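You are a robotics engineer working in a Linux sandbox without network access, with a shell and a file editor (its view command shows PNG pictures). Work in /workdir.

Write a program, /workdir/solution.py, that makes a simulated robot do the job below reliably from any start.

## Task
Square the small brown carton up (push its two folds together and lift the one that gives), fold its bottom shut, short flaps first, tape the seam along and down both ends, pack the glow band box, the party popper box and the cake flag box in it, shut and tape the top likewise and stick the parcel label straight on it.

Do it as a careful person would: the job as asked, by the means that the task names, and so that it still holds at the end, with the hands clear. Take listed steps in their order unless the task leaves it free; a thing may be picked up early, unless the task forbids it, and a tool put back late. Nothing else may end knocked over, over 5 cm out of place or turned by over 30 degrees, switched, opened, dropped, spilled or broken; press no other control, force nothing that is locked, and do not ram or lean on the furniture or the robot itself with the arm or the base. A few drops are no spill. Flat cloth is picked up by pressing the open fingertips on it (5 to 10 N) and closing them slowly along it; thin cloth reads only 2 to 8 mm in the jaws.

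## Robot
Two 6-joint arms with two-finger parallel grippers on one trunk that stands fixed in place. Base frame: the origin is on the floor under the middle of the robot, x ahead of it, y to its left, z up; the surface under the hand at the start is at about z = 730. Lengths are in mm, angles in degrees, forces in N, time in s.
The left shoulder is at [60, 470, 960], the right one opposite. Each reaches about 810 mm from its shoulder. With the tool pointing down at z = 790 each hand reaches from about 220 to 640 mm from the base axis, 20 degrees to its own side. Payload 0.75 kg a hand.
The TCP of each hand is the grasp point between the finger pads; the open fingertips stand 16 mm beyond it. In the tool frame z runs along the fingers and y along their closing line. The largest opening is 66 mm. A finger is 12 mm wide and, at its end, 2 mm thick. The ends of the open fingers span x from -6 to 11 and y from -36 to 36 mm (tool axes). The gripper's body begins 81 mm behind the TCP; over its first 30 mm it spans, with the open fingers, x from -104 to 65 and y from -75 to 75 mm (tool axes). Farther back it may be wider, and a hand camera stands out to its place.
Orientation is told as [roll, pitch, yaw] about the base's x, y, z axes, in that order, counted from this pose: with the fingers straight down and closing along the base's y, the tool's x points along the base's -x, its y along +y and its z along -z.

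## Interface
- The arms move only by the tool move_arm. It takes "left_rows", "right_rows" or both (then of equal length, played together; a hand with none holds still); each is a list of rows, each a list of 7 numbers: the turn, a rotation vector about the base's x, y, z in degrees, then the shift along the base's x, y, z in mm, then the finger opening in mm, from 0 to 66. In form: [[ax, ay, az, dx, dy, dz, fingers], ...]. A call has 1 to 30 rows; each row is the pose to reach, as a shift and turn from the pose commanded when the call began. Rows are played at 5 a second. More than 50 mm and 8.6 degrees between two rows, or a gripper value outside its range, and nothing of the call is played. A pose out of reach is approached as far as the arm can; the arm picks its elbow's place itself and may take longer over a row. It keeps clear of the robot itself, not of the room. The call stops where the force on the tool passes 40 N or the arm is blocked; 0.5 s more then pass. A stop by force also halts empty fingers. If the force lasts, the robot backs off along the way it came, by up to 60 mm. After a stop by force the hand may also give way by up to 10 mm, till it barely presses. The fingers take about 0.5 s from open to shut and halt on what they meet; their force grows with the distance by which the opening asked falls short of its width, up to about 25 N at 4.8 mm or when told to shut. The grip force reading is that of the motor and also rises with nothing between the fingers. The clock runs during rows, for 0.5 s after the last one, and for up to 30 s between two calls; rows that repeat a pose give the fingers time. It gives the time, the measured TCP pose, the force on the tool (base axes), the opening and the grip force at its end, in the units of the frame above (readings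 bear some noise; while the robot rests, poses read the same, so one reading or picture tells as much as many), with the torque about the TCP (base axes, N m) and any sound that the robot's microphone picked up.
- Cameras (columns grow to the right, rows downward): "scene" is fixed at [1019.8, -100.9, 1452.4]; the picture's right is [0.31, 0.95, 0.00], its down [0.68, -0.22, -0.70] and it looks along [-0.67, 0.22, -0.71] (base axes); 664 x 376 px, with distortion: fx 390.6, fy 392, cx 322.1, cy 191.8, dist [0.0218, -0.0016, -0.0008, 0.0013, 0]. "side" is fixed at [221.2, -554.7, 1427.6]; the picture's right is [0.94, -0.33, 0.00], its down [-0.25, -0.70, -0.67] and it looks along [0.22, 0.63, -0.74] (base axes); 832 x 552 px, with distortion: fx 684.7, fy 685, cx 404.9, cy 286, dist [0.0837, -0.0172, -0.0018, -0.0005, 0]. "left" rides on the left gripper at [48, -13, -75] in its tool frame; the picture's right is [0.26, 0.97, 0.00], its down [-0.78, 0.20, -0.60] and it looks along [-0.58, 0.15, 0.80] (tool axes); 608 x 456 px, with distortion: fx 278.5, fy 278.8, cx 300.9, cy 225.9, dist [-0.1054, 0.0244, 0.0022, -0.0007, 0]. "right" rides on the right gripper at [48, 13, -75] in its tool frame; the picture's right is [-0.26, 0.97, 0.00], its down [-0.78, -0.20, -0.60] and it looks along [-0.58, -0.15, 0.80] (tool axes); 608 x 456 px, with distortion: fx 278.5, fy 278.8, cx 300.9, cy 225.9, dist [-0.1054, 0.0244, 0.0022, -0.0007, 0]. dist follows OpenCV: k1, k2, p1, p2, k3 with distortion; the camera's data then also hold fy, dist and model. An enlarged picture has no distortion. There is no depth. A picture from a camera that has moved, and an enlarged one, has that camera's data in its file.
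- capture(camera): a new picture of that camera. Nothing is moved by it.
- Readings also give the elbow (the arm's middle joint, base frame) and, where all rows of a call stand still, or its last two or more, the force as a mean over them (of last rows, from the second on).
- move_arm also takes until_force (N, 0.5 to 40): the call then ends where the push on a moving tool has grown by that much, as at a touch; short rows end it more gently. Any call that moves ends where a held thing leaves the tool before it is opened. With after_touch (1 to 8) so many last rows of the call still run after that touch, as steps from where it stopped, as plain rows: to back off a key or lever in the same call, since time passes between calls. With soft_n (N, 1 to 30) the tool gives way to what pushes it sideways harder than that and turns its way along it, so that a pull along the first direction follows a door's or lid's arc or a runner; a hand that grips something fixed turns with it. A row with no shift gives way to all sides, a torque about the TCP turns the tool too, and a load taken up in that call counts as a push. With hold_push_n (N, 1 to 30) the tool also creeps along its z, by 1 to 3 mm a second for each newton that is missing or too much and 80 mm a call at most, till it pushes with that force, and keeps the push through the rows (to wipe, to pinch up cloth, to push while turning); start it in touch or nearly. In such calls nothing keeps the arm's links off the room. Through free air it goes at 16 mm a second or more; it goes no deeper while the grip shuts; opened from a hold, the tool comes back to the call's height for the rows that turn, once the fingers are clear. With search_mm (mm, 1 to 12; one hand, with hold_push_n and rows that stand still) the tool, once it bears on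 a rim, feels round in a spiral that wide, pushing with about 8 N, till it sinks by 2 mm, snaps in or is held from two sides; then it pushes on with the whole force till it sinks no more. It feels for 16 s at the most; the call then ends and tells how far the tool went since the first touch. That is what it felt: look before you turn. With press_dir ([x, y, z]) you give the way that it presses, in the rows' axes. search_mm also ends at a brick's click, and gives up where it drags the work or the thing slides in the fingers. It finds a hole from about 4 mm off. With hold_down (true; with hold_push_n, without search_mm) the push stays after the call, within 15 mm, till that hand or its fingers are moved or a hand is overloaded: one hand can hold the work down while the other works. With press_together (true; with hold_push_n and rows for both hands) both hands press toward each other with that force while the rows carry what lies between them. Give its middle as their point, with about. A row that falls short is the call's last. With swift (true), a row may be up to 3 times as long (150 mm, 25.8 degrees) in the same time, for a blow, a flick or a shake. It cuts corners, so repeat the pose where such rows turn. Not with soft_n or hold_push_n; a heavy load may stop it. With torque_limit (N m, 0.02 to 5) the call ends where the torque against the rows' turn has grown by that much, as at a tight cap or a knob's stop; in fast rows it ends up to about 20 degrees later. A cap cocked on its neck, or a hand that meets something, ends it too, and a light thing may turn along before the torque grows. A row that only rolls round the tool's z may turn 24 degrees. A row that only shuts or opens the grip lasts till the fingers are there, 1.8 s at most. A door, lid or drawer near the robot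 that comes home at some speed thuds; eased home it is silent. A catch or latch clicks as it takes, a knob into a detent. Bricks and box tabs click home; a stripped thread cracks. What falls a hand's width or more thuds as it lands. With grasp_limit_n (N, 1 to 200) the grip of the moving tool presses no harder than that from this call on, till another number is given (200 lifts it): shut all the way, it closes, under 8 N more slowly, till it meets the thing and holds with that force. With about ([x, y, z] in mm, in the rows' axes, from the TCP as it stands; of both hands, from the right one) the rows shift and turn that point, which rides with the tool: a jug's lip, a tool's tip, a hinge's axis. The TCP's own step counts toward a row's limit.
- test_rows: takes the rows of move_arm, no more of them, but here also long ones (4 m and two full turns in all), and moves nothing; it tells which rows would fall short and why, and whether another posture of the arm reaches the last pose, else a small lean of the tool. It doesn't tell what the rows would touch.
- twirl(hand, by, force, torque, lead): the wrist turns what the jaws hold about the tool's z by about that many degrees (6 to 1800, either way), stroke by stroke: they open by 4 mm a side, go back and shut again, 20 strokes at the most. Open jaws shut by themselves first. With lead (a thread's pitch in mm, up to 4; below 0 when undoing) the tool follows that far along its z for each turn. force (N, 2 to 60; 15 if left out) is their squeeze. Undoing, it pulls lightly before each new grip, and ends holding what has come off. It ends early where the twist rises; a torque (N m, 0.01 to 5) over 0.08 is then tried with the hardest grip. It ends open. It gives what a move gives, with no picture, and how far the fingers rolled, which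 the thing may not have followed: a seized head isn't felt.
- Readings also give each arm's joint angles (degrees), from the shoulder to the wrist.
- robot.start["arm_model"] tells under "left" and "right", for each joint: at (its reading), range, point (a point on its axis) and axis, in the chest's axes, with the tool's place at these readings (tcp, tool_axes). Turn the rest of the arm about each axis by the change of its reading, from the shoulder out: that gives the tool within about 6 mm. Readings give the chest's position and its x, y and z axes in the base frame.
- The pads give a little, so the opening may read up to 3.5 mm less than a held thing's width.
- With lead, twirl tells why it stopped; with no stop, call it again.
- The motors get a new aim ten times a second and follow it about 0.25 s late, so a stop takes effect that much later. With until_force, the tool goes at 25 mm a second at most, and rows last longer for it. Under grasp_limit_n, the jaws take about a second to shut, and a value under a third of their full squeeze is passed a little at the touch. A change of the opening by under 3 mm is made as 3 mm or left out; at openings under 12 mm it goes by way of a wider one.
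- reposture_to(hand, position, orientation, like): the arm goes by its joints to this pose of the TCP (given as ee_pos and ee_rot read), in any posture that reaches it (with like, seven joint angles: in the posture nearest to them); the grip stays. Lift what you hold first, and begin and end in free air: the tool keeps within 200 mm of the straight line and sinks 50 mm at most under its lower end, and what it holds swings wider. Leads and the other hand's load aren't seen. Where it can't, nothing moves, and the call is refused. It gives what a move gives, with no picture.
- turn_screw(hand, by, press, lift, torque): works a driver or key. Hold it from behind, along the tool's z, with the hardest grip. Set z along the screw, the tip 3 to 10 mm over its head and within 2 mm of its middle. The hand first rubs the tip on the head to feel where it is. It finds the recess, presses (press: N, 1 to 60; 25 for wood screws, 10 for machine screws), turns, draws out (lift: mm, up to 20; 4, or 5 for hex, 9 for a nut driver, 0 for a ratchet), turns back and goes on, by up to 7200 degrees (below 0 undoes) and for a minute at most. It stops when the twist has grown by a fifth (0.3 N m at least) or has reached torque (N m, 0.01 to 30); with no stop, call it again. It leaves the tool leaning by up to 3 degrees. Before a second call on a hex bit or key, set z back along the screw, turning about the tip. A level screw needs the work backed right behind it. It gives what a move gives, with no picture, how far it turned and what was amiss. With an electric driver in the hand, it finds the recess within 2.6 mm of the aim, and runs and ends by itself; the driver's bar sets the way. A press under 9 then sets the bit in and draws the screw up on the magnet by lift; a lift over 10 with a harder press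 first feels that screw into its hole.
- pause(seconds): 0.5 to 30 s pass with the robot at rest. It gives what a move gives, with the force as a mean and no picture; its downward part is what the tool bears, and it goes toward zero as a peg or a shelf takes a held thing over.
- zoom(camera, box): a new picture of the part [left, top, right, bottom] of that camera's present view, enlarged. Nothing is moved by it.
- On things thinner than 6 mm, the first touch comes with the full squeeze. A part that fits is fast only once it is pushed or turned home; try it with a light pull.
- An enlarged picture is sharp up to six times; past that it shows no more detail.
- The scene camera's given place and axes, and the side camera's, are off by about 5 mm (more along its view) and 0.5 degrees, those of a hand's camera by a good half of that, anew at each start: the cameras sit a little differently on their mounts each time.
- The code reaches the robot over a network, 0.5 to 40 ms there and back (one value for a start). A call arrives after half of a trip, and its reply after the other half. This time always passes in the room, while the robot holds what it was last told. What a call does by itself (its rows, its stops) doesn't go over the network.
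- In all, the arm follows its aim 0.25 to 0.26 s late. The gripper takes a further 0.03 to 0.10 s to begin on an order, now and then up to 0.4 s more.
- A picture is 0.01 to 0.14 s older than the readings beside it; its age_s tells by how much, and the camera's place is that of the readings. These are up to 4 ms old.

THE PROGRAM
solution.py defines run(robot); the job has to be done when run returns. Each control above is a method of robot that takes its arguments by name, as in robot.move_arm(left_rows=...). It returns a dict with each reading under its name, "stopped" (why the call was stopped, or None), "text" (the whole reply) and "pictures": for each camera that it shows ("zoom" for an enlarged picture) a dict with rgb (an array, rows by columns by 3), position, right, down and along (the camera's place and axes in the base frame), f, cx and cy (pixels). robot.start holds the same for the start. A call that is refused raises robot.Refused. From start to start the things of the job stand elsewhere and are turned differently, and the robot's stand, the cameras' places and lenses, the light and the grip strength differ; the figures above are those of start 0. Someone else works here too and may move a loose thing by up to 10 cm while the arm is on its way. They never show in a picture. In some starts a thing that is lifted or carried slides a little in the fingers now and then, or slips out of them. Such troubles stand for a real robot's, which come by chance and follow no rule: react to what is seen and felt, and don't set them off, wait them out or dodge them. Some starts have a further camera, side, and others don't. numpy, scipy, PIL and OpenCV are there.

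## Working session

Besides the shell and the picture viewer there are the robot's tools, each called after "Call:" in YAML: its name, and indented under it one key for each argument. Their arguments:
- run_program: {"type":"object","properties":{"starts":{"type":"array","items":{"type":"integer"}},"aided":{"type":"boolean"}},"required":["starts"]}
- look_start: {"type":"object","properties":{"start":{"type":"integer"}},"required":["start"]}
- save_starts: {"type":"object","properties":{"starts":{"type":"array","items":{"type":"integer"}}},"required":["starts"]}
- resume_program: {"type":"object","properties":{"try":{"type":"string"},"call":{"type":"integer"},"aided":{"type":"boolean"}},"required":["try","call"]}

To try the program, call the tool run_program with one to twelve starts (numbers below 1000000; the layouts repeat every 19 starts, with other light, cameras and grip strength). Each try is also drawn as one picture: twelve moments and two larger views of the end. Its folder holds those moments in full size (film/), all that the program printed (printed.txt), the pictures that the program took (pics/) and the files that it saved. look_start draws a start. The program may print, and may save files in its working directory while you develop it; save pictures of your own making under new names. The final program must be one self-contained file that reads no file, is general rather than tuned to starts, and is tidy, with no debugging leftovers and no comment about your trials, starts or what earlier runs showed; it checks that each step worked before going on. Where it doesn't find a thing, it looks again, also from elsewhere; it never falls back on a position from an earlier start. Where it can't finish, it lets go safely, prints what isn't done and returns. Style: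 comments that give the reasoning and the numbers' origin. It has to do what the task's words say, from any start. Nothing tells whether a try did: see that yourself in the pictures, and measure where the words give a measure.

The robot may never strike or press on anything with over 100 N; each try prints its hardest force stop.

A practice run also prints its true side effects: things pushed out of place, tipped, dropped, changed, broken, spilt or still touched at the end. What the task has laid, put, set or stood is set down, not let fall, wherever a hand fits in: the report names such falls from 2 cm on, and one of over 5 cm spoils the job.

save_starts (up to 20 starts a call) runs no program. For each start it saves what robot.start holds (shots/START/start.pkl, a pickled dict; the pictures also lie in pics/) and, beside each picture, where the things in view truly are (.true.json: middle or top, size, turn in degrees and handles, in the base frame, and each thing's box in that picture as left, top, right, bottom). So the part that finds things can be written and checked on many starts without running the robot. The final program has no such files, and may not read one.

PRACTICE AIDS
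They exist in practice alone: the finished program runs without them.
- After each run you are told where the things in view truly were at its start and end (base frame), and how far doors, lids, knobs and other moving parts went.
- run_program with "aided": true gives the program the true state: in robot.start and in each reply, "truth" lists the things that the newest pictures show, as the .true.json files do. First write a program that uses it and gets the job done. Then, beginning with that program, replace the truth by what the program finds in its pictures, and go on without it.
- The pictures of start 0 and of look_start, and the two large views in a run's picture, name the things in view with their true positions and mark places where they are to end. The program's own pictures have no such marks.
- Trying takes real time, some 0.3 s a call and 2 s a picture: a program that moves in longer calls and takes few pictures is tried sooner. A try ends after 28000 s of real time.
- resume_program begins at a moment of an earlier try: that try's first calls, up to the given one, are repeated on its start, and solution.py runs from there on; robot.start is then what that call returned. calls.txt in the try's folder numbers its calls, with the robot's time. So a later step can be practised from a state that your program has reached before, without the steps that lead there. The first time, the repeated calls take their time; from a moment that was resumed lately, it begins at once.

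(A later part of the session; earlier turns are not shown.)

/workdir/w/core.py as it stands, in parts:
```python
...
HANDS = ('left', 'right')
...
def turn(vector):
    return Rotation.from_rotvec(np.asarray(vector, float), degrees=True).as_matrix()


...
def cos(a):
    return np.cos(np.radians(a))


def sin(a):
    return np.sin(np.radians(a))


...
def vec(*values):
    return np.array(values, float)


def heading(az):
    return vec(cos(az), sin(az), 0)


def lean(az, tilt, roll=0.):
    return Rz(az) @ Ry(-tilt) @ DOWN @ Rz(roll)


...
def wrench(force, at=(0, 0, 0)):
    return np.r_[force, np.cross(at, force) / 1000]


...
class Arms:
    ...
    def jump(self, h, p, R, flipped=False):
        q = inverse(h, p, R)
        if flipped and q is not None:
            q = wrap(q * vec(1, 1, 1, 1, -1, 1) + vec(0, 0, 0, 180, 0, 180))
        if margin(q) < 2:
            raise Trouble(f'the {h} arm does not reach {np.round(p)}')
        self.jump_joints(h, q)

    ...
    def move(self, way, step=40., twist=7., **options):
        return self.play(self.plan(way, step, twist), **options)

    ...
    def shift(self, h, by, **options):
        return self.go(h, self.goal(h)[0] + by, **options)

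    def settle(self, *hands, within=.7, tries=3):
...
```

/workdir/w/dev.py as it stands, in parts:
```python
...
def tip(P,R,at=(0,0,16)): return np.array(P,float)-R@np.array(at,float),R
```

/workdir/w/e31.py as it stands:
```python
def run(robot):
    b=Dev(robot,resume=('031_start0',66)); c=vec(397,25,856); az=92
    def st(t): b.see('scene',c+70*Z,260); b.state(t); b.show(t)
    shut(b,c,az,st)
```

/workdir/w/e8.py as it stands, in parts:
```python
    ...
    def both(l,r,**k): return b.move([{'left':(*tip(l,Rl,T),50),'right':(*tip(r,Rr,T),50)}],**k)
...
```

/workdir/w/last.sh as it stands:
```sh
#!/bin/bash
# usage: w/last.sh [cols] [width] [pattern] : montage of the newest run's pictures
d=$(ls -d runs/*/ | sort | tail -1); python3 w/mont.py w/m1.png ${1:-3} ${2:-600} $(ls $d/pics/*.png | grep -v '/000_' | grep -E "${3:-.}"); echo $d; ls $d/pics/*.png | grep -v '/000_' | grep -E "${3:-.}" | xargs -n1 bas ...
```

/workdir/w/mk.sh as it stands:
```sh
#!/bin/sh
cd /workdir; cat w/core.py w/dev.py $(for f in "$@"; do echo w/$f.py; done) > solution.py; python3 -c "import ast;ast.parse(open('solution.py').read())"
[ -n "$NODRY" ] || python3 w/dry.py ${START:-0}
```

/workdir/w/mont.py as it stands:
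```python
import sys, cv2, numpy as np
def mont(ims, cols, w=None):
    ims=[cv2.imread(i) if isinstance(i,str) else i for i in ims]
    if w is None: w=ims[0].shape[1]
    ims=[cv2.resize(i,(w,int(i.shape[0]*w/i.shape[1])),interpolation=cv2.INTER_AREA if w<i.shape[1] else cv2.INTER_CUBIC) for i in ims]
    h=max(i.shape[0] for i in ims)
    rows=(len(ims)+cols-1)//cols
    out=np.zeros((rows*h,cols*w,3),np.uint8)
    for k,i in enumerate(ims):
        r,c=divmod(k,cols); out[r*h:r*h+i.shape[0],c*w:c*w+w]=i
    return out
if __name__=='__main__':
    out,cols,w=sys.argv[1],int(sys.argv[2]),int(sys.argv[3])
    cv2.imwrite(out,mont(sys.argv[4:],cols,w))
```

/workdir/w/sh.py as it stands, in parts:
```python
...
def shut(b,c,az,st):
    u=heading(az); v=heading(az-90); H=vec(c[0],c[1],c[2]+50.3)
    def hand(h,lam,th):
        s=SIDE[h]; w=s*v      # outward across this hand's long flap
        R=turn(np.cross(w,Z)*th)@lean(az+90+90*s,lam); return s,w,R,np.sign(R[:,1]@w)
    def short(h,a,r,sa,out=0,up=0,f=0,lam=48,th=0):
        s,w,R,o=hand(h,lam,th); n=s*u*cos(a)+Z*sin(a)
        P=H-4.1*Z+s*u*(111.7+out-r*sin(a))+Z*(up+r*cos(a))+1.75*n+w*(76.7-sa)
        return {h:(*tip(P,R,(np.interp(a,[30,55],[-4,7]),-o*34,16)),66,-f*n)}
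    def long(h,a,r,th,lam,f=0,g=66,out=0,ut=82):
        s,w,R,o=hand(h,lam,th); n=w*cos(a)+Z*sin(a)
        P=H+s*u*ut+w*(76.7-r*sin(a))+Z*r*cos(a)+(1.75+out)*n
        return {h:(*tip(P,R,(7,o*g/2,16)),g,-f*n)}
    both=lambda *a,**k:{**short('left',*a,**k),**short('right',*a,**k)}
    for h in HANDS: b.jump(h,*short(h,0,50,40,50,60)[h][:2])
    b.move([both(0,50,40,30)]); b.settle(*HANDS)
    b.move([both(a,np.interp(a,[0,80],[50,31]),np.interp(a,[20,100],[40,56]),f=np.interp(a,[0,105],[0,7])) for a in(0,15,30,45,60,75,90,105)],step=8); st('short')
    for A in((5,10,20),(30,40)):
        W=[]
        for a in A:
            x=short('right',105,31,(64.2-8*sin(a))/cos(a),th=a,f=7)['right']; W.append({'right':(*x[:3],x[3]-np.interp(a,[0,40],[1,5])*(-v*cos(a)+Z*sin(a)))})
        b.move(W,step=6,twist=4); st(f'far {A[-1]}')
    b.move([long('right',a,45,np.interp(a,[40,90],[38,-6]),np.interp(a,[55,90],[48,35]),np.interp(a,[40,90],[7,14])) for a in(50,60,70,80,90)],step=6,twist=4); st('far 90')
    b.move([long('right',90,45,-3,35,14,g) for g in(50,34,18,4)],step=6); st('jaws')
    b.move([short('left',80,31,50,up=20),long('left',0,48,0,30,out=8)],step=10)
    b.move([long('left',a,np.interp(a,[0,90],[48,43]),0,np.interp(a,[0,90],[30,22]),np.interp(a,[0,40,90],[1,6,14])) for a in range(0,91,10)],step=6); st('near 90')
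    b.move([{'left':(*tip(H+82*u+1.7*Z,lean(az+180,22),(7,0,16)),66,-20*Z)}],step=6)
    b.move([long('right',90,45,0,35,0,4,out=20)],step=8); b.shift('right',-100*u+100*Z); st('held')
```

```bash
cd /workdir; cat runs/048_start0/log.txt; w/last.sh 3 500
```

```text
#74 short carton [317.0, 63.0, 856.0] yaw -69.0 tilt 90 BTF=0 LBF=2 LW=43 RBF=1 RW=43
#74 short l p=[450,121,904] e=[0.9,5.2,-8.3] er=1.2 F=[2,-0,3] w=66.0 q345=[59,47,-98]
#74 short r p=[346,-70,903] e=[0.2,-4.4,-9.2] er=1.1 F=[0,-1,4] w=66.0 q345=[66,38,-100]
#76 far 20 carton [321.0, 52.0, 856.0] yaw -61.0 tilt 90 BTF=0 LBF=2 LW=44 RBF=1 RW=44
#76 far 20 l p=[449,121,903] e=[0.5,5.5,-9.1] er=1.3 F=[1,0,2] w=66.0 q345=[59,47,-98]
#76 far 20 r p=[367,-71,912] e=[4.4,-6.6,-10.1] er=1.7 F=[-10,-6,0] w=66.0 q345=[59,57,-80]
#78 far 40 carton [322.0, 45.0, 856.0] yaw -56.0 tilt 90 BTF=0 LBF=1 LW=44 RBF=1 RW=44
#78 far 40 l p=[449,121,902] e=[0.4,5.7,-9.6] er=1.3 F=[0,2,4] w=66.0 q345=[59,47,-98]
#78 far 40 r p=[390,-72,918] e=[5.8,-8.3,-11.9] er=2.0 F=[-12,-6,1] w=66.0 q345=[60,75,-64]
#80 far 90 carton [334.0, 32.0, 856.0] yaw -46.0 tilt 90 BTF=0 LBF=1 LW=44 RBF=1 RW=44
#80 far 90 l p=[449,121,901] e=[0.1,5.7,-10.6] er=1.5 F=[-1,1,2] w=66.0 q345=[59,47,-98]
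#80 far 90 r p=[395,-67,910] e=[-4.5,-6.6,-19] er=2.8 F=[9,7,-2] w=66.0 q345=[33,43,-72]
#82 jaws carton [314.0, 45.0, 856.0] yaw -62.0 tilt 90 BTF=0 LBF=1 LW=48 RBF=1 RW=48
#82 jaws l p=[449,121,901] e=[0.2,5.8,-11] er=1.5 F=[-2,2,2] w=66.0 q345=[59,47,-98]
#82 jaws r p=[366,-67,908] e=[-3.8,-5.6,-17.1] er=2.8 F=[10,7,-1] w=4.5 q345=[35,43,-71]
#85 near 90 carton [284.0, 23.0, 856.0] yaw -43.0 tilt 90 LBF=1 LW=44 RBF=1 RW=44
#85 near 90 l p=[392,113,917] e=[-2.7,6.6,-8.8] er=2.1 F=[0,3,11] w=66.0 q345=[19,55,-56]
#85 near 90 r p=[365,-67,909] e=[-4.8,-5.6,-16.7] er=2.6 F=[6,4,-2] w=4.8 q345=[35,42,-71]
#89 held carton [287.0, 21.0, 856.0] yaw -41.0 tilt 90 BTF=-1 FTF=1 LBF=1 LW=44 RBF=1 RW=44
#89 held l p=[392,113,916] e=[-2.4,6.2,-9.2] er=2.1 F=[5,-2,18] w=66.0 q345=[19,55,-55]
#89 held r p=[376,-162,1043] e=[1.7,-0.7,-1.8] er=0.2 F=[-1,0,-7] w=4.5 q345=[33,66,-70]
runs/048_start0/
080_scene.png 090_zoom.png 092_zoom.png 094_zoom.png 097_zoom.png 099_zoom.png 103_zoom.png 107_zoom.png 
```

View /workdir/w/m1.png

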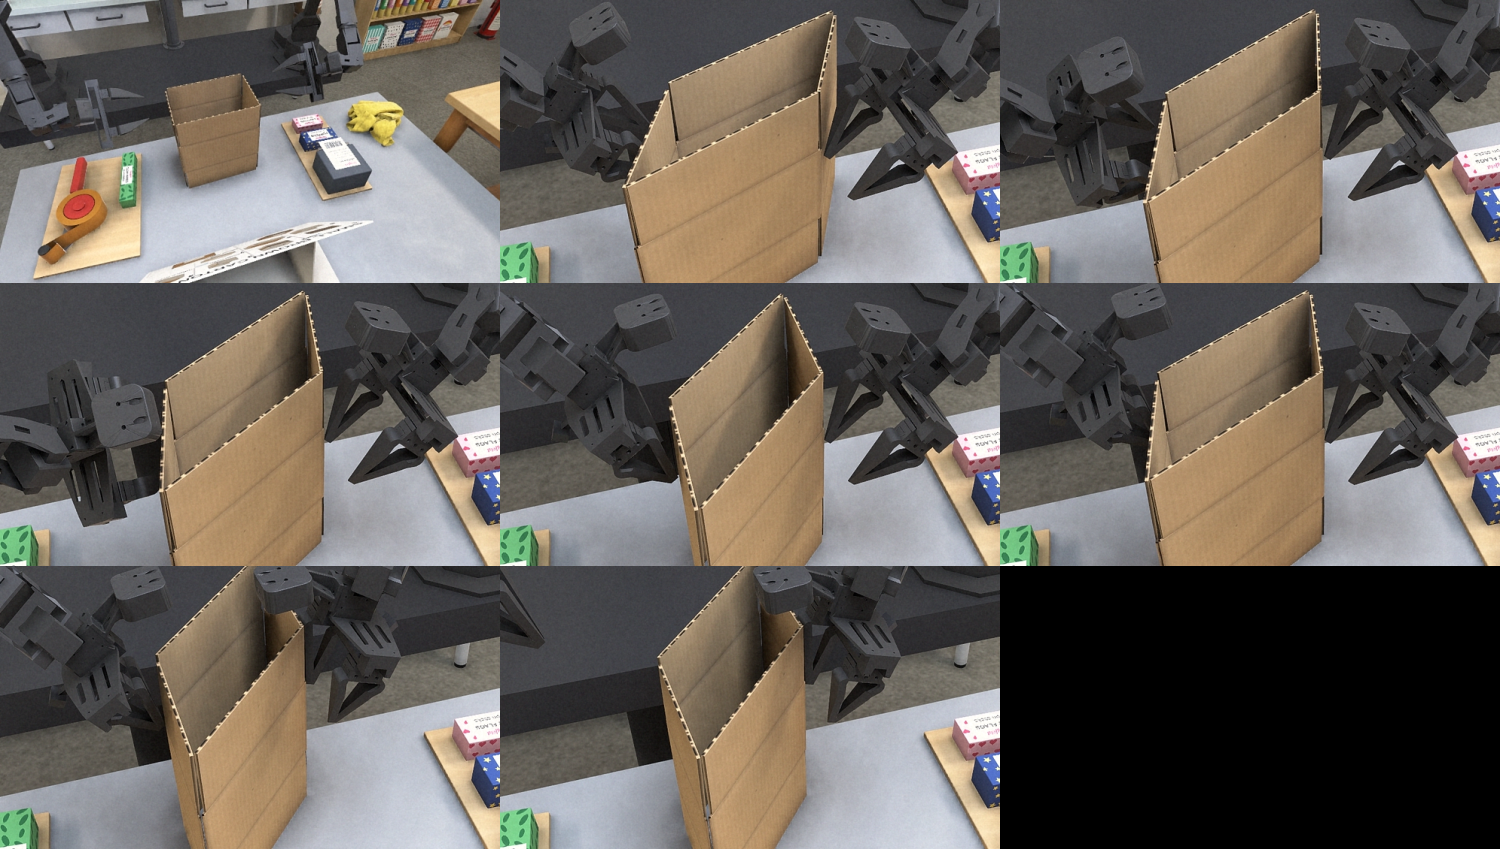

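```bash
cd /workdir
python3 - <<'E'
s=open('w/sh.py').read()
a=s.index("    for h in HANDS: b.jump(h,*short(h,0,50"); e=s.index("    for A in((5,10,20)")
s=s[:a]+"""    for h in HANDS: b.jump(h,*short(h,60,31,40,80,60)[h][:2])
    b.move([both(60,31,40,50,15),both(60,31,42,5,12)],step=15); b.settle(*HANDS)
    b.move([both(60,31,56,0,8)]+[both(a,31,58,f=np.interp(a,[60,105],[0,7])) for a in(60,75,90,105)],step=6); st('short')
"""+s[e:]
open('w/sh.py','w').write(s)
E
sed -i "s/('031_start0',66)); c=vec(397,25,856)/('032_start0',84)); c=vec(396,27,856)/" w/e31.py; w/mk.sh sh e31
```

```text
dry ok 20
```

Call:
resume_program:
  try: "032_start0"
  call: 84
  aided: true

```text
start 0: the program ran to its end; ended at 150 s after 23 calls; force stops 1, the hardest at 40 N; side effects: ship carton is still touched; ship carton left bottom is still touched; ship carton right bottom is still touched; ship carton front bottom is still touched; picture: runs/049_start0/film.png
truly, at the start (base frame, mm): small brown carton middle [415.0, 80.0, 732.0], turned -111.0 degrees; glow band box middle [407.0, -246.0, 757.0], turned -5.0 degrees; small brown carton inside top [373.0, 96.0, 808.0], turned -111.0 degrees; party popper box middle [438.0, 362.0, 760.0], turned -93.0 degrees; cake flag box middle [353.0, 366.0, 755.0], turned -93.0 degrees; parcel label middle [553.0, 355.0, 814.0], turned -93.0 degrees; small brown carton back wall middle [361.0, -60.0, 741.0], turned to 178.0 degrees (shut 90.0, open 0.0); small brown carton right wall middle [348.0, -93.0, 734.0], turned to 2.0 degrees (shut 90.0, open 0.0); small brown carton back bottom flap middle [278.0, -28.0, 741.0], turned to 0.0 degrees (shut 90.0, open 0.0); small brown carton back top flap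 middle [444.0, -92.0, 741.0], turned to 0.0 degrees (shut 90.0, open 0.0); small brown carton right bottom flap middle [269.0, -62.0, 734.0], turned to -0.0 degrees (shut 90.0, open 0.0); small brown carton right top flap middle [427.0, -124.0, 734.0], turned to -0.0 degrees (shut 90.0, open 0.0); order board middle [478.0, 360.0, 734.0], turned -93.0 degrees; label feeder middle [579.0, 354.0, 776.0], turned -93.0 degrees; yellow birthday t-shirt middle [400.0, 619.0, 758.0], its own corners (two of the hem, then the upper outer ends) [[337.0, 637.0, 732.0], [366.0, 550.0, 732.0], [396.0, 523.0, 731.0], [356.0, 701.0, 731.0]], the middle of its top edge [500.0, 598.0, 732.0], 20% lying open; small brown carton front bottom flap middle [332.0, 112.0, 732.0], turned to 0.0 degrees (shut 90.0, open 0.0)
truly, at the end (base frame, mm): small brown carton middle [296.0, -28.0, 890.0], turned -62.0 degrees; glow band box middle [407.0, -246.0, 757.0], turned -5.0 degrees; small brown carton inside top [369.0, 12.0, 919.0], turned -62.0 degrees; party popper box middle [438.0, 362.0, 760.0], turned -93.0 degrees; cake flag box middle [353.0, 366.0, 755.0], turned -93.0 degrees; parcel label middle [553.0, 355.0, 814.0], turned -93.0 degrees; small brown carton left bottom flap middle [329.0, 78.0, 894.0], turned to 127.1 degrees (shut 90.0, open 0.0); small brown carton right bottom flap middle [406.0, -55.0, 925.0], turned to 93.1 degrees (shut 90.0, open 0.0); small brown carton left wall middle [313.0, 102.0, 868.0], turned to 87.7 degrees (shut 90.0, open 0.0); small brown carton front bottom flap middle [299.0, -20.0, 978.0], turned to -14.3 degrees (shut 90.0, open 0.0); small brown carton back bottom flap middle [444.0, 47.0, 949.0], turned to 1.3 degrees (shut 90.0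, open 0.0); small brown carton right wall middle [416.0, -96.0, 884.0], turned to 87.7 degrees (shut 90.0, open 0.0); small brown carton back wall middle [433.0, 34.0, 862.0], turned to 92.3 degrees (shut 90.0, open 0.0); small brown carton left top flap middle [302.0, 89.0, 785.0], turned to -0.0 degrees (shut 90.0, open 0.0); small brown carton right top flap middle [405.0, -109.0, 801.0], turned to -0.0 degrees (shut 90.0, open 0.0); small brown carton front top flap middle [285.0, -41.0, 803.0], turned to 1.0 degrees (shut 90.0, open 0.0)
truly, parts that move: small brown carton back wall turns from 90 (shut) to 0 (open) degrees: 178 at the start, 45 to 178 on the way, 92.3 at the end; small brown carton right wall turns from 90 (shut) to 0 (open) degrees: 2 at the start, 2 to 135 on the way, 87.7 at the end; small brown carton back bottom flap turns from 90 (shut) to 0 (open) degrees: 0 at the start, 0 to 3.6 on the way, 1.3 at the end; small brown carton back top flap turns from 90 (shut) to 0 (open) degrees: 0 at the start, -0.4 to 4.9 on the way, -0 at the end; small brown carton right bottom flap turns from 90 (shut) to 0 (open) degrees: -0 at the start, -0 to 124.1 on the way, 93.1 at the end; small brown carton right top flap turns from 90 (shut) to 0 (open) degrees: -0 at the start, -0 to -0 on the way, -0 at the end; small brown carton front bottom flap turns from 90 (shut) to 0 (open) degrees: 0 at the start, -14.3 to 23.1 on the way, -14.3 at the end; small brown carton left wall turns from 90 (shut) to 0 (open) degrees: 2 at the start, 2 to 135 on the way, 87.7 at the end
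```

```bash
cd /workdir; cat runs/049_start0/log.txt; w/last.sh 3 500 zoom
```

```text
#92 short carton [320.0, 26.0, 856.0] yaw -88.0 tilt 90 FTF=1 LBF=117 LW=88 RBF=114 RW=88
#92 short l p=[444,119,911] e=[-1.6,2,-1.1] er=1.1 F=[2,-3,9] w=66.0 q345=[61,47,-99]
#92 short r p=[345,-64,910] e=[-1,-1.1,-1.9] er=0.8 F=[2,4,7] w=66.0 q345=[67,38,-101]
#94 far 20 carton [323.0, 26.0, 856.0] yaw -87.0 tilt 90 BTF=1 FBF=9 FTF=1 LBF=118 LW=87 RBF=116 RW=87
#94 far 20 l p=[445,120,910] e=[-1,2.6,-1.8] er=1.3 F=[2,-3,8] w=66.0 q345=[61,47,-99]
#94 far 20 r p=[361,-65,920] e=[-0.1,-2.3,-2.4] er=2.1 F=[-11,-5,5] w=66.0 q345=[60,57,-83]
#96 far 40 carton [332.0, 24.0, 856.0] yaw -84.0 tilt 90 BTF=5 FBF=23 FTF=1 LBF=121 LW=87 RBF=116 RW=87
#96 far 40 l p=[449,124,909] e=[3.6,6.6,-2.5] er=1.8 F=[3,0,7] w=66.0 q345=[61,47,-99]
#96 far 40 r p=[384,-63,935] e=[0.5,-1.1,5.1] er=1.9 F=[-14,-6,11] w=65.2 q345=[62,76,-66]
#98 far 90 carton [341.0, 22.0, 856.0] yaw -76.0 tilt 90 FBF=9 FTF=1 LBF=118 LW=87 RBF=101 RW=87
#98 far 90 l p=[449,124,907] e=[3.1,6.9,-4.3] er=1.7 F=[2,-0,6] w=66.0 q345=[61,47,-99]
#98 far 90 r p=[392,-62,918] e=[-6.3,-3.3,-10.3] er=1.9 F=[9,8,3] w=66.0 q345=[34,43,-73]
#100 jaws carton [340.0, 20.0, 856.0] yaw -75.0 tilt 90 FBF=-3 FTF=1 LBF=115 LW=92 RBF=105 RW=92
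#100 jaws l p=[446,123,905] e=[0.9,5.9,-6.3] er=1.3 F=[1,-1,4] w=66.0 q345=[61,47,-99]
#100 jaws r p=[362,-62,917] e=[-6.4,-3,-8.3] er=1.5 F=[7,5,3] w=5.8 q345=[36,42,-72]
#103 near 90 carton [318.0, 16.0, 855.0] yaw -66.0 tilt 89 BBF=4 FBF=-10 FTF=13 LBF=86 LW=87 RBF=97 RW=87
#103 near 90 l p=[410,125,926] e=[16.2,16.4,0.2] er=2.3 F=[15,3,13] w=66.0 q345=[19,54,-56]
#103 near 90 r p=[353,-61,915] e=[-15.9,-1.9,-10.3] er=3.3 F=[-3,-1,5] w=8.0 q345=[36,43,-72]
#106 STOPPED stopped in row 4 (right hand): the force on the tool passed its limit at 40 N (the readings are from after the stop); the commanded pose is now the measured one
#107 held carton [296.0, -28.0, 890.0] yaw -62.0 tilt 101 BBF=1 FBF=-14 FTF=1 LBF=127 LW=88 RBF=93 RW=88
#107 held l p=[385,102,919] e=[0,0,0] er=0.0 F=[2,-2,2] w=65.8 q345=[21,53,-54]
#107 held r p=[342,-97,957] e=[0,0,0] er=0.0 F=[0,4,-1] w=7.5 q345=[34,58,-73]
runs/049_start0/
101_zoom.png 111_zoom.png 113_zoom.png 116_zoom.png 118_zoom.png 120_zoom.png 124_zoom.png 129_zoom.png 
```

View /workdir/w/m1.png

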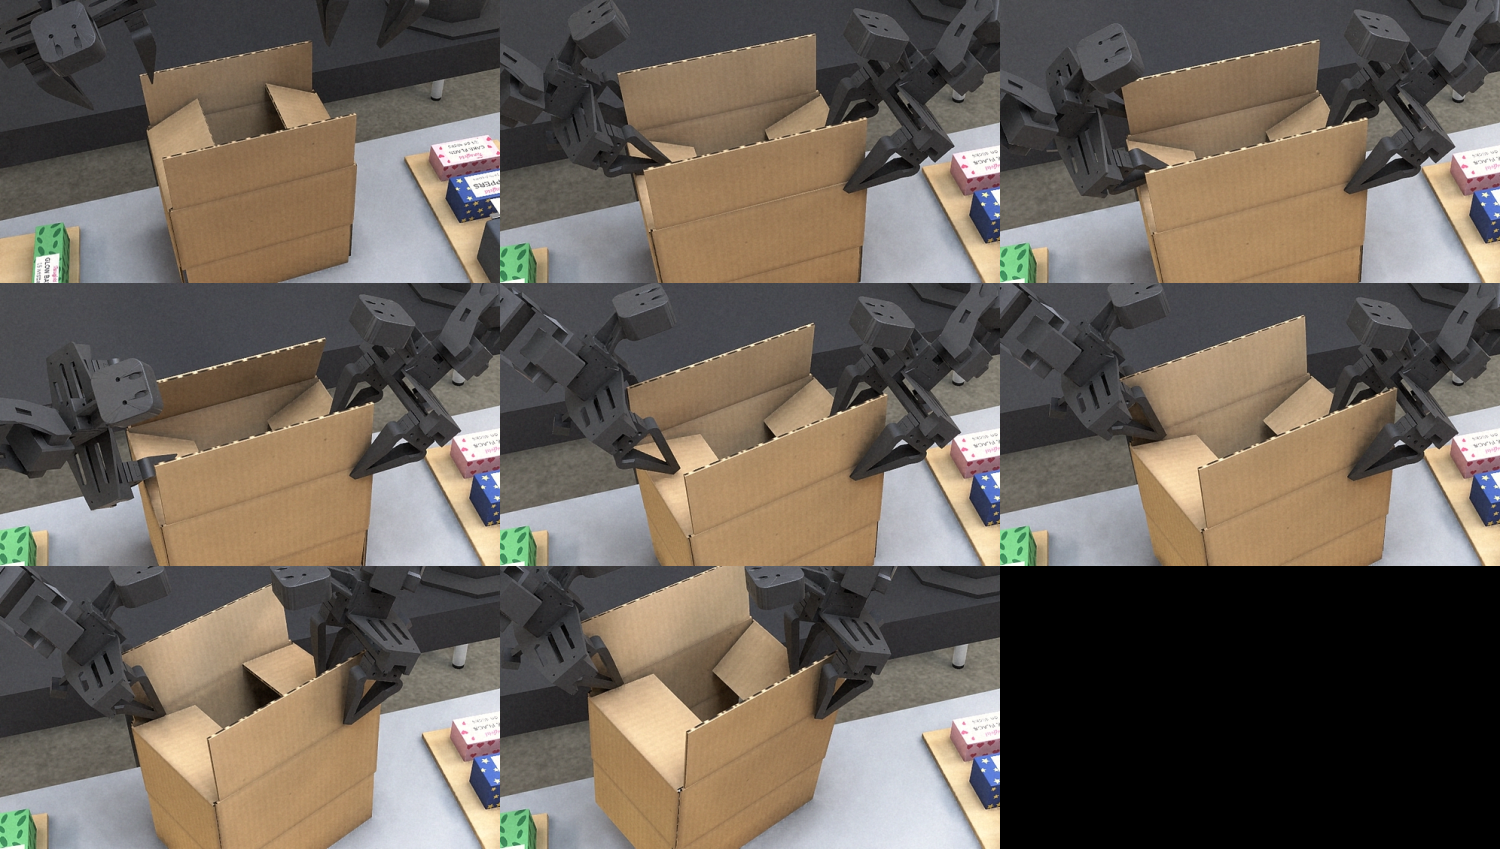

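```bash
cd /workdir
cat > w/sh.py <<'E'
SIDE={'left':1,'right':-1}
def shut(b,c,az,st,N=18):
    u=heading(az); v=heading(az-90); H=vec(c[0],c[1],c[2]+50.3)
    def hand(h,lam,th):
        s=SIDE[h]; w=s*v      # outward across this hand's long flap
        R=turn(np.cross(w,Z)*th)@lean(az+90+90*s,lam); return s,w,R,np.sign(R[:,1]@w)
    def edge(h,sa,up=0,out=0,f=0,th=0,fl=0):
        # inner finger's lower side on the end wall's top edge, its tip sa from the long hinge
        s,w,R,o=hand(h,48,th); K=vec(15.2,-o*(33+(13 if th>0 else 0)),-17); T=vec(7,-o*33,16)
        p=H+s*u*(110+out)+(up-1)*Z-R@K; p=p+w*(76.7-sa-(p+R@T-H)@w)
        n=w*cos(th)+Z*sin(th)
        return {h:(p,R,66,wrench(-f*Z-f*.4*s*u,R@K)+wrench(-fl*n,R@vec(0,o*33,0)))}
    def sweep(h,a,r,f,fl):
        s,w,_,o=hand(h,48,0); n=w*cos(a)+Z*sin(a); P=H+w*(76.7-r*sin(a))+Z*r*cos(a)+1.75*n
        def height(th):
            p,R=edge(h,0,th=th)[h][:2]; return (p+R@vec(7,o*33,16)-P)
        T=np.arange(1.,60); th=np.interp(0,[height(t)[2] for t in T],T); p,R,g,push=edge(h,height(th)@w,f=f,th=th)[h]
        return {h:(p,R,g,push+wrench(-fl*n,R@vec(7,o*33,16)))}
    def long(h,a,r,th,lam,f=0,g=66,out=0,ut=82):
        s,w,R,o=hand(h,lam,th); n=w*cos(a)+Z*sin(a)
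        P=H+s*u*ut+w*(76.7-r*sin(a))+Z*r*cos(a)+(1.75+out)*n
        return {h:(*tip(P,R,(7,o*g/2,16)),g,-f*n)}
    both=lambda *a,**k:{**edge('left',*a,**k),**edge('right',*a,**k)}
    for h in HANDS: b.jump(h,*edge(h,40,90,70)[h][:2])
    b.move([both(40,45,50),both(42,45,3)],step=15); b.settle(*HANDS)
    b.move([both(56,38),both(58,10,f=3),both(58,0,f=7),both(58,0,f=N)],step=6); st('short')
    for A in((5,10,20),(30,40,46)):
        b.move([edge('right',(65.5-13*sin(a))/cos(a),f=N,th=a,fl=np.interp(a,[0,40],[1,5])) for a in A],step=6,twist=4); st(f'near {A[-1]}')
    b.move([sweep('right',a,55,N*.8,6) for a in(52,60,68)],step=6,twist=4); st('near 68')
    b.move([sweep('right',a,55,f,fl) for a,f,fl in((75,12,8),(82,9,9),(90,4,14))],step=6,twist=4); st('near 90')
    b.move([long('right',90,52,-4,48,N)]+[long('right',90,52,-3,45,N,g,ut=75) for g in(50,34,18,4)]+[long('right',90,45,0,40,N,4,ut=50),long('right',90,45,0,24,N,4,ut=50)],step=6); st('jaws')
    b.move([edge('left',50,45),long('left',0,55,10,45,out=12,ut=70),long('left',0,55,0,40,out=8,ut=50)],step=10)
    b.move([long('left',a,np.interp(a,[0,90],[55,43]),0,40,np.interp(a,[0,40,90],[1,6,14]),ut=50) for a in range(0,91,10)],step=6); st('far 90')
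    b.move([{'left':(*tip(H+82*u+1.7*Z,lean(az+180,l),(7,0,16)),66,-f*Z)} for l,f in((40,14),(22,20))],step=6)
    b.move([long('right',90,45,0,24,0,4,out=20,ut=50)],step=8); b.shift('right',-100*u+100*Z); st('held')
E
w/mk.sh sh e31
```

```text
dry ok 22
```

Call:
resume_program:
  try: "032_start0"
  call: 84
  aided: true

```text
start 0: the program ran to its end; ended at 154 s after 25 calls; force stops 0; side effects: none; picture: runs/050_start0/film.png
truly, at the start (base frame, mm): small brown carton middle [415.0, 80.0, 732.0], turned -111.0 degrees; glow band box middle [407.0, -246.0, 757.0], turned -5.0 degrees; small brown carton inside top [373.0, 96.0, 808.0], turned -111.0 degrees; party popper box middle [438.0, 362.0, 760.0], turned -93.0 degrees; cake flag box middle [353.0, 366.0, 755.0], turned -93.0 degrees; parcel label middle [553.0, 355.0, 814.0], turned -93.0 degrees; small brown carton back wall middle [361.0, -60.0, 741.0], turned to 178.0 degrees (shut 90.0, open 0.0); small brown carton right wall middle [348.0, -93.0, 734.0], turned to 2.0 degrees (shut 90.0, open 0.0); small brown carton back bottom flap middle [278.0, -28.0, 741.0], turned to 0.0 degrees (shut 90.0, open 0.0); small brown carton back top flap middle [444.0, -92.0, 741.0], turned to 0.0 degrees (shut 90.0, open 0.0); small brown carton right bottom flap middle [269.0, -62.0, 734.0], turned to -0.0 degrees (shut 90.0, open 0.0); small brown carton right top flap middle [427.0, -124.0, 734.0], turned to -0.0 degrees (shut 90.0, open 0.0); order board middle [478.0, 360.0, 734.0], turned -93.0 degrees; label feeder middle [579.0, 354.0, 776.0], turned -93.0 degrees; yellow birthday t-shirt middle [400.0, 619.0, 758.0], its own corners (two of the hem, then the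 upper outer ends) [[337.0, 637.0, 732.0], [366.0, 550.0, 732.0], [396.0, 523.0, 731.0], [356.0, 701.0, 731.0]], the middle of its top edge [500.0, 598.0, 732.0], 20% lying open; small brown carton front bottom flap middle [332.0, 112.0, 732.0], turned to 0.0 degrees (shut 90.0, open 0.0)
truly, at the end (base frame, mm): small brown carton middle [297.0, -64.0, 920.0], turned -69.0 degrees; glow band box middle [407.0, -246.0, 757.0], turned -5.0 degrees; small brown carton inside top [380.0, -33.0, 920.0], turned -69.0 degrees; party popper box middle [438.0, 362.0, 760.0], turned -93.0 degrees; cake flag box middle [353.0, 366.0, 755.0], turned -93.0 degrees; parcel label middle [553.0, 355.0, 814.0], turned -93.0 degrees; small brown carton left bottom flap middle [353.0, 40.0, 914.0], turned to 96.6 degrees (shut 90.0, open 0.0); small brown carton front bottom flap middle [329.0, -50.0, 1001.0], turned to -17.5 degrees (shut 90.0, open 0.0); small brown carton left wall middle [318.0, 66.0, 877.0], turned to 92.5 degrees (shut 90.0, open 0.0); small brown carton right bottom flap middle [413.0, -98.0, 937.0], turned to 67.1 degrees (shut 90.0, open 0.0); small brown carton back bottom flap middle [453.0, 3.0, 922.0], turned to 12.8 degrees (shut 90.0, open 0.0); small brown carton back wall middle [419.0, -13.0, 842.0], turned to 87.5 degrees (shut 90.0, open 0.0); small brown carton right wall middle [399.0, -143.0, 885.0], turned to 92.5 degrees (shut 90.0, open 0.0); small brown carton left top flap middle [279.0, 47.0, 804.0], turned to 1.2 degrees (shut 90.0, open 0.0); small brown carton back top flap middle [377.0, -32.0, 766.0], turned to 1.8 degrees (shut 90.0, open 0.0); small brown carton front top flap middle [260.0, -81.0, 842.0], turned to 6.9 degrees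 (shut 90.0, open 0.0)
truly, parts that move: small brown carton back wall turns from 90 (shut) to 0 (open) degrees: 178 at the start, 87.5 to 178 on the way, 87.5 at the end; small brown carton right wall turns from 90 (shut) to 0 (open) degrees: 2 at the start, 2 to 92.5 on the way, 92.5 at the end; small brown carton back bottom flap turns from 90 (shut) to 0 (open) degrees: 0 at the start, -0.1 to 27 on the way, 12.8 at the end; small brown carton back top flap turns from 90 (shut) to 0 (open) degrees: 0 at the start, -3.5 to 4.5 on the way, 1.8 at the end; small brown carton right bottom flap turns from 90 (shut) to 0 (open) degrees: -0 at the start, -0 to 123 on the way, 67.1 at the end; small brown carton right top flap turns from 90 (shut) to 0 (open) degrees: -0 at the start, -4.3 to -0 on the way, -4.3 at the end; small brown carton front bottom flap turns from 90 (shut) to 0 (open) degrees: 0 at the start, -19 to 61.1 on the way, -17.5 at the end; small brown carton left bottom flap turns from 90 (shut) to 0 (open) degrees: 64.9 at the start, 64.9 to 122.7 on the way, 96.6 at the end
```

```bash
cd /workdir; cat runs/050_start0/log.txt; w/last.sh 3 500 zoom
```

```text
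#92 short carton [318.0, 26.0, 856.0] yaw -88.0 tilt 90 FTF=3 LBF=122 LW=88 RBF=123 RW=88
#92 short l p=[441,113,904] e=[-3.2,-3,-1.3] er=1.2 F=[-0,1,15] w=66.0 q345=[62,46,-100]
#92 short r p=[339,-61,901] e=[-8.2,1.4,-4.2] er=1.5 F=[-1,1,13] w=66.0 q345=[67,38,-102]
#94 near 20 carton [319.0, 26.0, 856.0] yaw -87.0 tilt 90 BTF=-2 FBF=6 FTF=3 LBF=122 LW=87 RBF=114 RW=87
#94 near 20 l p=[442,113,904] e=[-3.1,-3.1,-1.5] er=1.2 F=[4,-2,16] w=66.0 q345=[62,46,-100]
#94 near 20 r p=[351,-57,917] e=[-10.7,4.8,-4] er=2.2 F=[-13,-4,10] w=65.0 q345=[60,58,-82]
#96 near 46 carton [330.0, 25.0, 856.0] yaw -85.0 tilt 90 BTF=4 FBF=23 FTF=3 LBF=122 LW=87 RBF=114 RW=87
#96 near 46 l p=[448,117,904] e=[3.8,1.1,-1.6] er=2.9 F=[5,0,12] w=66.0 q345=[62,45,-98]
#96 near 46 r p=[378,-52,938] e=[-14.1,8,0] er=1.7 F=[-20,-8,15] w=63.8 q345=[63,81,-59]
#98 near 68 carton [330.0, 25.0, 856.0] yaw -84.0 tilt 90 BTF=4 FBF=45 FTF=3 LBF=122 LW=87 RBF=114 RW=87
#98 near 68 l p=[448,117,904] e=[3.8,1.3,-1.6] er=2.9 F=[2,0,14] w=66.0 q345=[62,45,-98]
#98 near 68 r p=[399,-54,930] e=[-10.1,6,3.5] er=1.1 F=[6,6,12] w=66.0 q345=[58,70,-70]
#100 near 90 carton [329.0, 25.0, 856.0] yaw -84.0 tilt 90 BTF=4 FBF=59 FTF=3 LBF=122 LW=87 RBF=114 RW=87
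#100 near 90 l p=[447,117,903] e=[2.7,0.7,-1.8] er=2.6 F=[5,2,16] w=66.0 q345=[62,45,-98]
#100 near 90 r p=[402,-54,934] e=[-11.2,6.1,18.5] er=1.3 F=[0,1,21] w=66.0 q345=[58,58,-81]
#102 jaws carton [319.0, 40.0, 856.0] yaw -83.0 tilt 90 BTF=-1 FBF=50 FTF=7 LBF=123 LW=87 RBF=86 RW=87
#102 jaws l p=[439,115,892] e=[-5.6,-1,-13.1] er=1.6 F=[3,0,10] w=65.8 q345=[61,46,-100]
#102 jaws r p=[372,-32,949] e=[4.1,-7.6,23.4] er=3.0 F=[-11,-24,27] w=32.2 q345=[20,56,-50]
#105 far 90 carton [302.0, 44.0, 852.0] yaw -82.0 tilt 89 BBF=27 BTF=-4 FBF=61 FTF=19 LBF=89 LW=88 RBF=87 RW=88
#105 far 90 l p=[411,89,943] e=[16.2,6.7,17.9] er=3.4 F=[11,1,24] w=66.0 q345=[46,42,-80]
#105 far 90 r p=[361,-25,941] e=[-7.4,-1.3,15.2] er=1.4 F=[-12,-17,24] w=35.2 q345=[20,57,-50]
#109 held carton [297.0, -64.0, 920.0] yaw -69.0 tilt 121 BBF=13 BTF=2 FBF=-18 FTF=7 LBF=97 LTF=1 LW=92 RBF=67 RTF=-4 RW=92
#109 held l p=[389,110,912] e=[-4.1,1.1,-13] er=2.1 F=[2,-0,2] w=66.0 q345=[19,54,-56]
#109 held r p=[363,-119,1041] e=[-8.9,5.2,-4.3] er=2.4 F=[4,6,0] w=9.8 q345=[20,72,-57]
runs/050_start0/
102_zoom.png 112_zoom.png 114_zoom.png 116_zoom.png 118_zoom.png 121_zoom.png 123_zoom.png 127_zoom.png 131_zoom.png 
```

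View /workdir/w/m1.png

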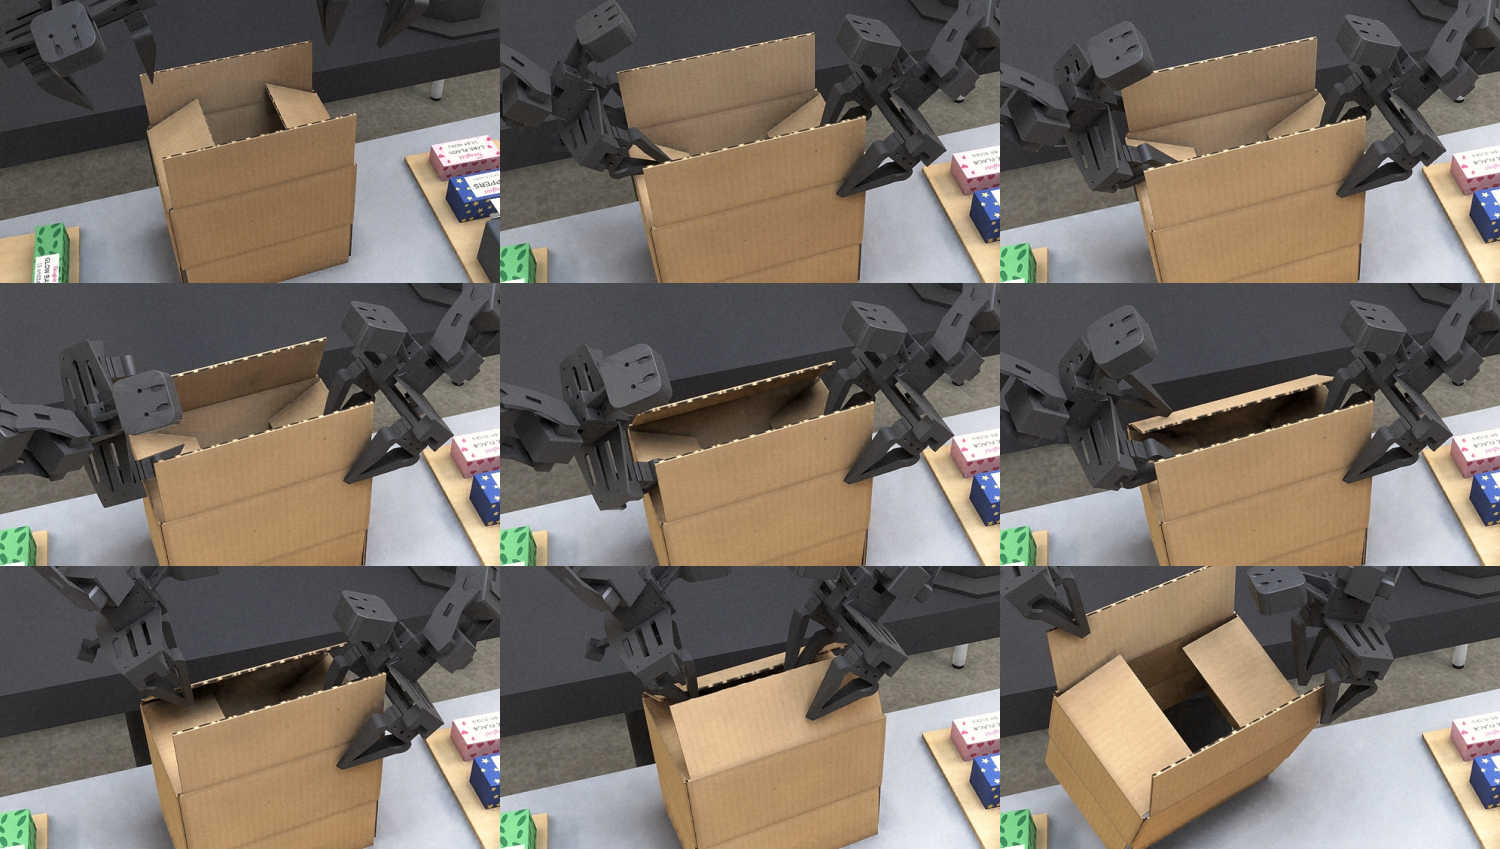

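```bash
cd /workdir; python3 - <<'E'
s=open('w/sh.py').read()
s=s.replace("def edge(h,sa,up=0,out=0,f=0,th=0,fl=0):","def edge(h,sa,up=0,out=0,f=0,th=0,fl=0,g=66):").replace("K=vec(15.2,-o*(33+(13 if th>0 else 0)),-17); T=vec(7,-o*33,16)","K=vec(15.2,-o*(g/2+(10 if th>0 else 0)),-17); T=vec(7,-o*g/2,16)")
s=s.replace("return {h:(p,R,66,wrench(-f*Z-f*.4*s*u,R@K)+wrench(-fl*n,R@vec(0,o*33,0)))}","return {h:(p,R,g,wrench(-f*Z+f*.25*s*u,R@K)+wrench(-fl*n,R@vec(0,o*33,0)))}")
a=s.index("    def sweep"); e=s.index("    def long"); s=s[:a]+s[e:]
a=s.index("    both="); e=s.index("    b.move([long('right',90,52,-4")
s=s[:a]+"""    both=lambda l,r,*a,**k:{**edge('left',l,*a,**k),**edge('right',r,*a,**k)}
    for h in HANDS: b.jump(h,*edge(h,40,90,70)[h][:2])
    b.move([both(42,42,50,50),both(42,42,50,3)],step=15); b.move([both(42,60,48)]); b.settle(*HANDS)
    b.move([both(42,60,10,f=3),both(42,60,0,f=7),{**edge('left',42,f=N+4),**edge('right',60,f=12)}],step=6); st('short')
    for A in(((10,66),(20,63)),((30,59),(40,54),(48,49))):
        b.move([edge('right',60,f=12,th=a,fl=np.interp(a,[0,40],[1,5]),g=g) for a,g in A],step=6,twist=4); st(f'near {A[-1]}')
    th=lambda a:np.degrees(np.arcsin((57*cos(a)-4)/66))
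    b.move([long('right',50,57,44,48,5,56),long('right',55,57,th(55),48,6)],step=6,twist=4); st('near 55')
    b.move([long('right',a,57,th(a),48,np.interp(a,[55,90],[6,14])) for a in(62,69,76,83,90)],step=6,twist=4); st('near 90')
"""+s[e:]
open('w/sh.py','w').write(s)
E
w/mk.sh sh e31
```

```text
dry ok 23
```

Call:
resume_program:
  try: "032_start0"
  call: 84
  aided: true

```text
start 0: the program ran to its end; ended at 157 s after 26 calls; force stops 0; side effects: ship carton is still touched; ship carton right bottom is still touched; picture: runs/051_start0/film.png
truly, at the start (base frame, mm): small brown carton middle [415.0, 80.0, 732.0], turned -111.0 degrees; glow band box middle [407.0, -246.0, 757.0], turned -5.0 degrees; small brown carton inside top [373.0, 96.0, 808.0], turned -111.0 degrees; party popper box middle [438.0, 362.0, 760.0], turned -93.0 degrees; cake flag box middle [353.0, 366.0, 755.0], turned -93.0 degrees; parcel label middle [553.0, 355.0, 814.0], turned -93.0 degrees; small brown carton back wall middle [361.0, -60.0, 741.0], turned to 178.0 degrees (shut 90.0, open 0.0); small brown carton right wall middle [348.0, -93.0, 734.0], turned to 2.0 degrees (shut 90.0, open 0.0); small brown carton back bottom flap middle [278.0, -28.0, 741.0], turned to 0.0 degrees (shut 90.0, open 0.0); small brown carton back top flap middle [444.0, -92.0, 741.0], turned to 0.0 degrees (shut 90.0, open 0.0); small brown carton right bottom flap middle [269.0, -62.0, 734.0], turned to -0.0 degrees (shut 90.0, open 0.0); small brown carton right top flap middle [427.0, -124.0, 734.0], turned to -0.0 degrees (shut 90.0, open 0.0); order board middle [478.0, 360.0, 734.0], turned -93.0 degrees; label feeder middle [579.0, 354.0, 776.0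], turned -93.0 degrees; yellow birthday t-shirt middle [400.0, 619.0, 758.0], its own corners (two of the hem, then the upper outer ends) [[337.0, 637.0, 732.0], [366.0, 550.0, 732.0], [396.0, 523.0, 731.0], [356.0, 701.0, 731.0]], the middle of its top edge [500.0, 598.0, 732.0], 20% lying open; small brown carton front bottom flap middle [332.0, 112.0, 732.0], turned to 0.0 degrees (shut 90.0, open 0.0)
truly, at the end (base frame, mm): small brown carton middle [369.0, -74.0, 969.0], turned -86.0 degrees; glow band box middle [407.0, -246.0, 757.0], turned -5.0 degrees; party popper box middle [438.0, 362.0, 760.0], turned -93.0 degrees; cake flag box middle [353.0, 366.0, 755.0], turned -93.0 degrees; parcel label middle [553.0, 355.0, 814.0], turned -93.0 degrees; small brown carton right bottom flap middle [449.0, -118.0, 1034.0], turned to 112.6 degrees (shut 90.0, open 0.0); small brown carton front bottom flap middle [370.0, -28.0, 1044.0], turned to 3.4 degrees (shut 90.0, open 0.0); small brown carton right wall middle [452.0, -165.0, 1025.0], turned to 90.4 degrees (shut 90.0, open 0.0); small brown carton left wall middle [440.0, 26.0, 909.0], turned to 90.4 degrees (shut 90.0, open 0.0); small brown carton left bottom flap middle [441.0, 18.0, 970.0], turned to 87.4 degrees (shut 90.0, open 0.0); small brown carton back bottom flap middle [492.0, -28.0, 1030.0], turned to 50.6 degrees (shut 90.0, open 0.0); small brown carton right top flap middle [452.0, -209.0, 953.0], turned to -0.0 degrees (shut 90.0, open 0.0); small brown carton front top flap middle [370.0, -120.0, 893.0], turned to 0.6 degrees (shut 90.0, open 0.0); small brown carton left top flap middle [441.0, -19.0, 836.0], turned to -0.0 degrees (shut 90.0, open 0.0); small brown carton back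 wall middle [522.0, -65.0, 965.0], turned to 89.6 degrees (shut 90.0, open 0.0); small brown carton back top flap middle [524.0, -111.0, 890.0], turned to -0.4 degrees (shut 90.0, open 0.0)
truly, parts that move: small brown carton back wall turns from 90 (shut) to 0 (open) degrees: 178 at the start, 89.6 to 178 on the way, 89.6 at the end; small brown carton right wall turns from 90 (shut) to 0 (open) degrees: 2 at the start, 2 to 90.4 on the way, 90.4 at the end; small brown carton back bottom flap turns from 90 (shut) to 0 (open) degrees: 0 at the start, 0 to 90.8 on the way, 50.6 at the end; small brown carton back top flap turns from 90 (shut) to 0 (open) degrees: 0 at the start, -0.4 to 6.2 on the way, -0.4 at the end; small brown carton right bottom flap turns from 90 (shut) to 0 (open) degrees: -0 at the start, -0 to 123.4 on the way, 112.6 at the end; small brown carton right top flap turns from 90 (shut) to 0 (open) degrees: -0 at the start, -0 to -0 on the way, -0 at the end; small brown carton front bottom flap turns from 90 (shut) to 0 (open) degrees: 0 at the start, -3.3 to 36.2 on the way, 3.4 at the end; small brown carton left bottom flap turns from 90 (shut) to 0 (open) degrees: 64.9 at the start, 64.9 to 132.5 on the way, 87.4 at the end
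```

```bash
cd /workdir; cat runs/051_start0/log.txt; w/last.sh 3 500 zoom
```

```text
#93 short carton [320.0, 26.0, 856.0] yaw -88.0 tilt 90 FTF=2 LBF=122 LW=88 RBF=123 RW=88
#93 short l p=[461,118,907] e=[-0.1,1.2,1.4] er=1.2 F=[7,-10,21] w=65.8 q345=[60,48,-98]
#93 short r p=[349,-64,902] e=[-0.1,-1.7,-2.8] er=1.2 F=[0,4,14] w=66.0 q345=[67,37,-102]
#95 near (20, 63) carton [322.0, 26.0, 856.0] yaw -87.0 tilt 90 FBF=6 FTF=2 LBF=123 LW=87 RBF=116 RW=87
#95 near (20,63) l p=[461,118,906] e=[0,1.5,1.2] er=1.5 F=[7,-9,22] w=65.5 q345=[60,48,-97]
#95 near (20,63) r p=[357,-62,918] e=[-1.7,-0.5,-1.3] er=2.1 F=[-11,-4,11] w=65.2 q345=[60,57,-83]
#97 near (48, 49) carton [324.0, 26.0, 856.0] yaw -86.0 tilt 90 BTF=1 FBF=36 FTF=2 LBF=123 LW=87 RBF=116 RW=87
#97 near (48,49) l p=[462,119,906] e=[1.7,2.7,1.1] er=1.7 F=[5,-10,21] w=65.2 q345=[60,47,-97]
#97 near (48,49) r p=[377,-60,934] e=[-0.8,0.6,2.6] er=1.3 F=[-14,-6,16] w=47.5 q345=[64,80,-60]
#99 near 55 carton [337.0, 20.0, 858.0] yaw -81.0 tilt 90 BTF=3 FBF=28 FTF=2 LBF=123 LW=87 RBF=116 RW=87
#99 near 55 l p=[464,122,906] e=[3.4,5.4,0.7] er=1.9 F=[6,-6,23] w=65.5 q345=[59,47,-97]
#99 near 55 r p=[404,-61,942] e=[-1.1,1.2,1.3] er=0.4 F=[8,5,4] w=66.0 q345=[57,68,-71]
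#101 near 90 carton [352.0, 21.0, 856.0] yaw -74.0 tilt 90 BTF=4 FBF=16 FTF=2 LBF=122 LW=87 RBF=115 RW=87
#101 near 90 l p=[464,125,904] e=[3.7,8.9,-1.5] er=1.8 F=[2,-4,21] w=66.0 q345=[59,48,-97]
#101 near 90 r p=[405,-63,912] e=[-6.5,-1,-13.4] er=1.9 F=[9,7,0] w=65.8 q345=[58,42,-96]
#102 STOPPED stopped in row 17 (right hand): the held thing left the tool; the commanded pose is now the measured one
#103 jaws carton [345.0, 56.0, 872.0] yaw -83.0 tilt 91 BBF=1 BTF=6 FBF=8 FTF=-2 LBF=132 LW=87 RBF=113 RW=87
#103 jaws l p=[474,142,891] e=[0,0,0] er=0.0 F=[3,-1,2] w=66.0 q345=[58,47,-98]
#103 jaws r p=[356,-15,934] e=[0,0,0] er=0.0 F=[1,0,3] w=4.5 q345=[22,55,-50]
#106 far 90 carton [338.0, 57.0, 873.0] yaw -83.0 tilt 90 BBF=89 BTF=1 FBF=-1 FTF=0 LBF=90 LW=87 RBF=112 RW=87
#106 far 90 l p=[398,84,942] e=[3.3,2.1,17.4] er=1.5 F=[7,0,28] w=65.8 q345=[46,43,-78]
#106 far 90 r p=[350,-13,936] e=[-6.1,1.6,1.7] er=1.7 F=[-4,-2,-2] w=3.0 q345=[22,56,-51]
#110 held carton [369.0, -74.0, 969.0] yaw -86.0 tilt 91 BBF=51 BTF=1 FBF=3 FTF=1 LBF=87 LW=90 RBF=113 RW=90
#110 held l p=[393,112,921] e=[-0.1,3.9,-4.7] er=1.9 F=[1,0,3] w=66.0 q345=[18,55,-56]
#110 held r p=[375,-123,1054] e=[3,1.4,8.5] er=1.2 F=[9,8,2] w=2.5 q345=[19,72,-55]
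runs/051_start0/
102_zoom.png 113_zoom.png 115_zoom.png 117_zoom.png 120_zoom.png 122_zoom.png 125_zoom.png 129_zoom.png 133_zoom.png 
```

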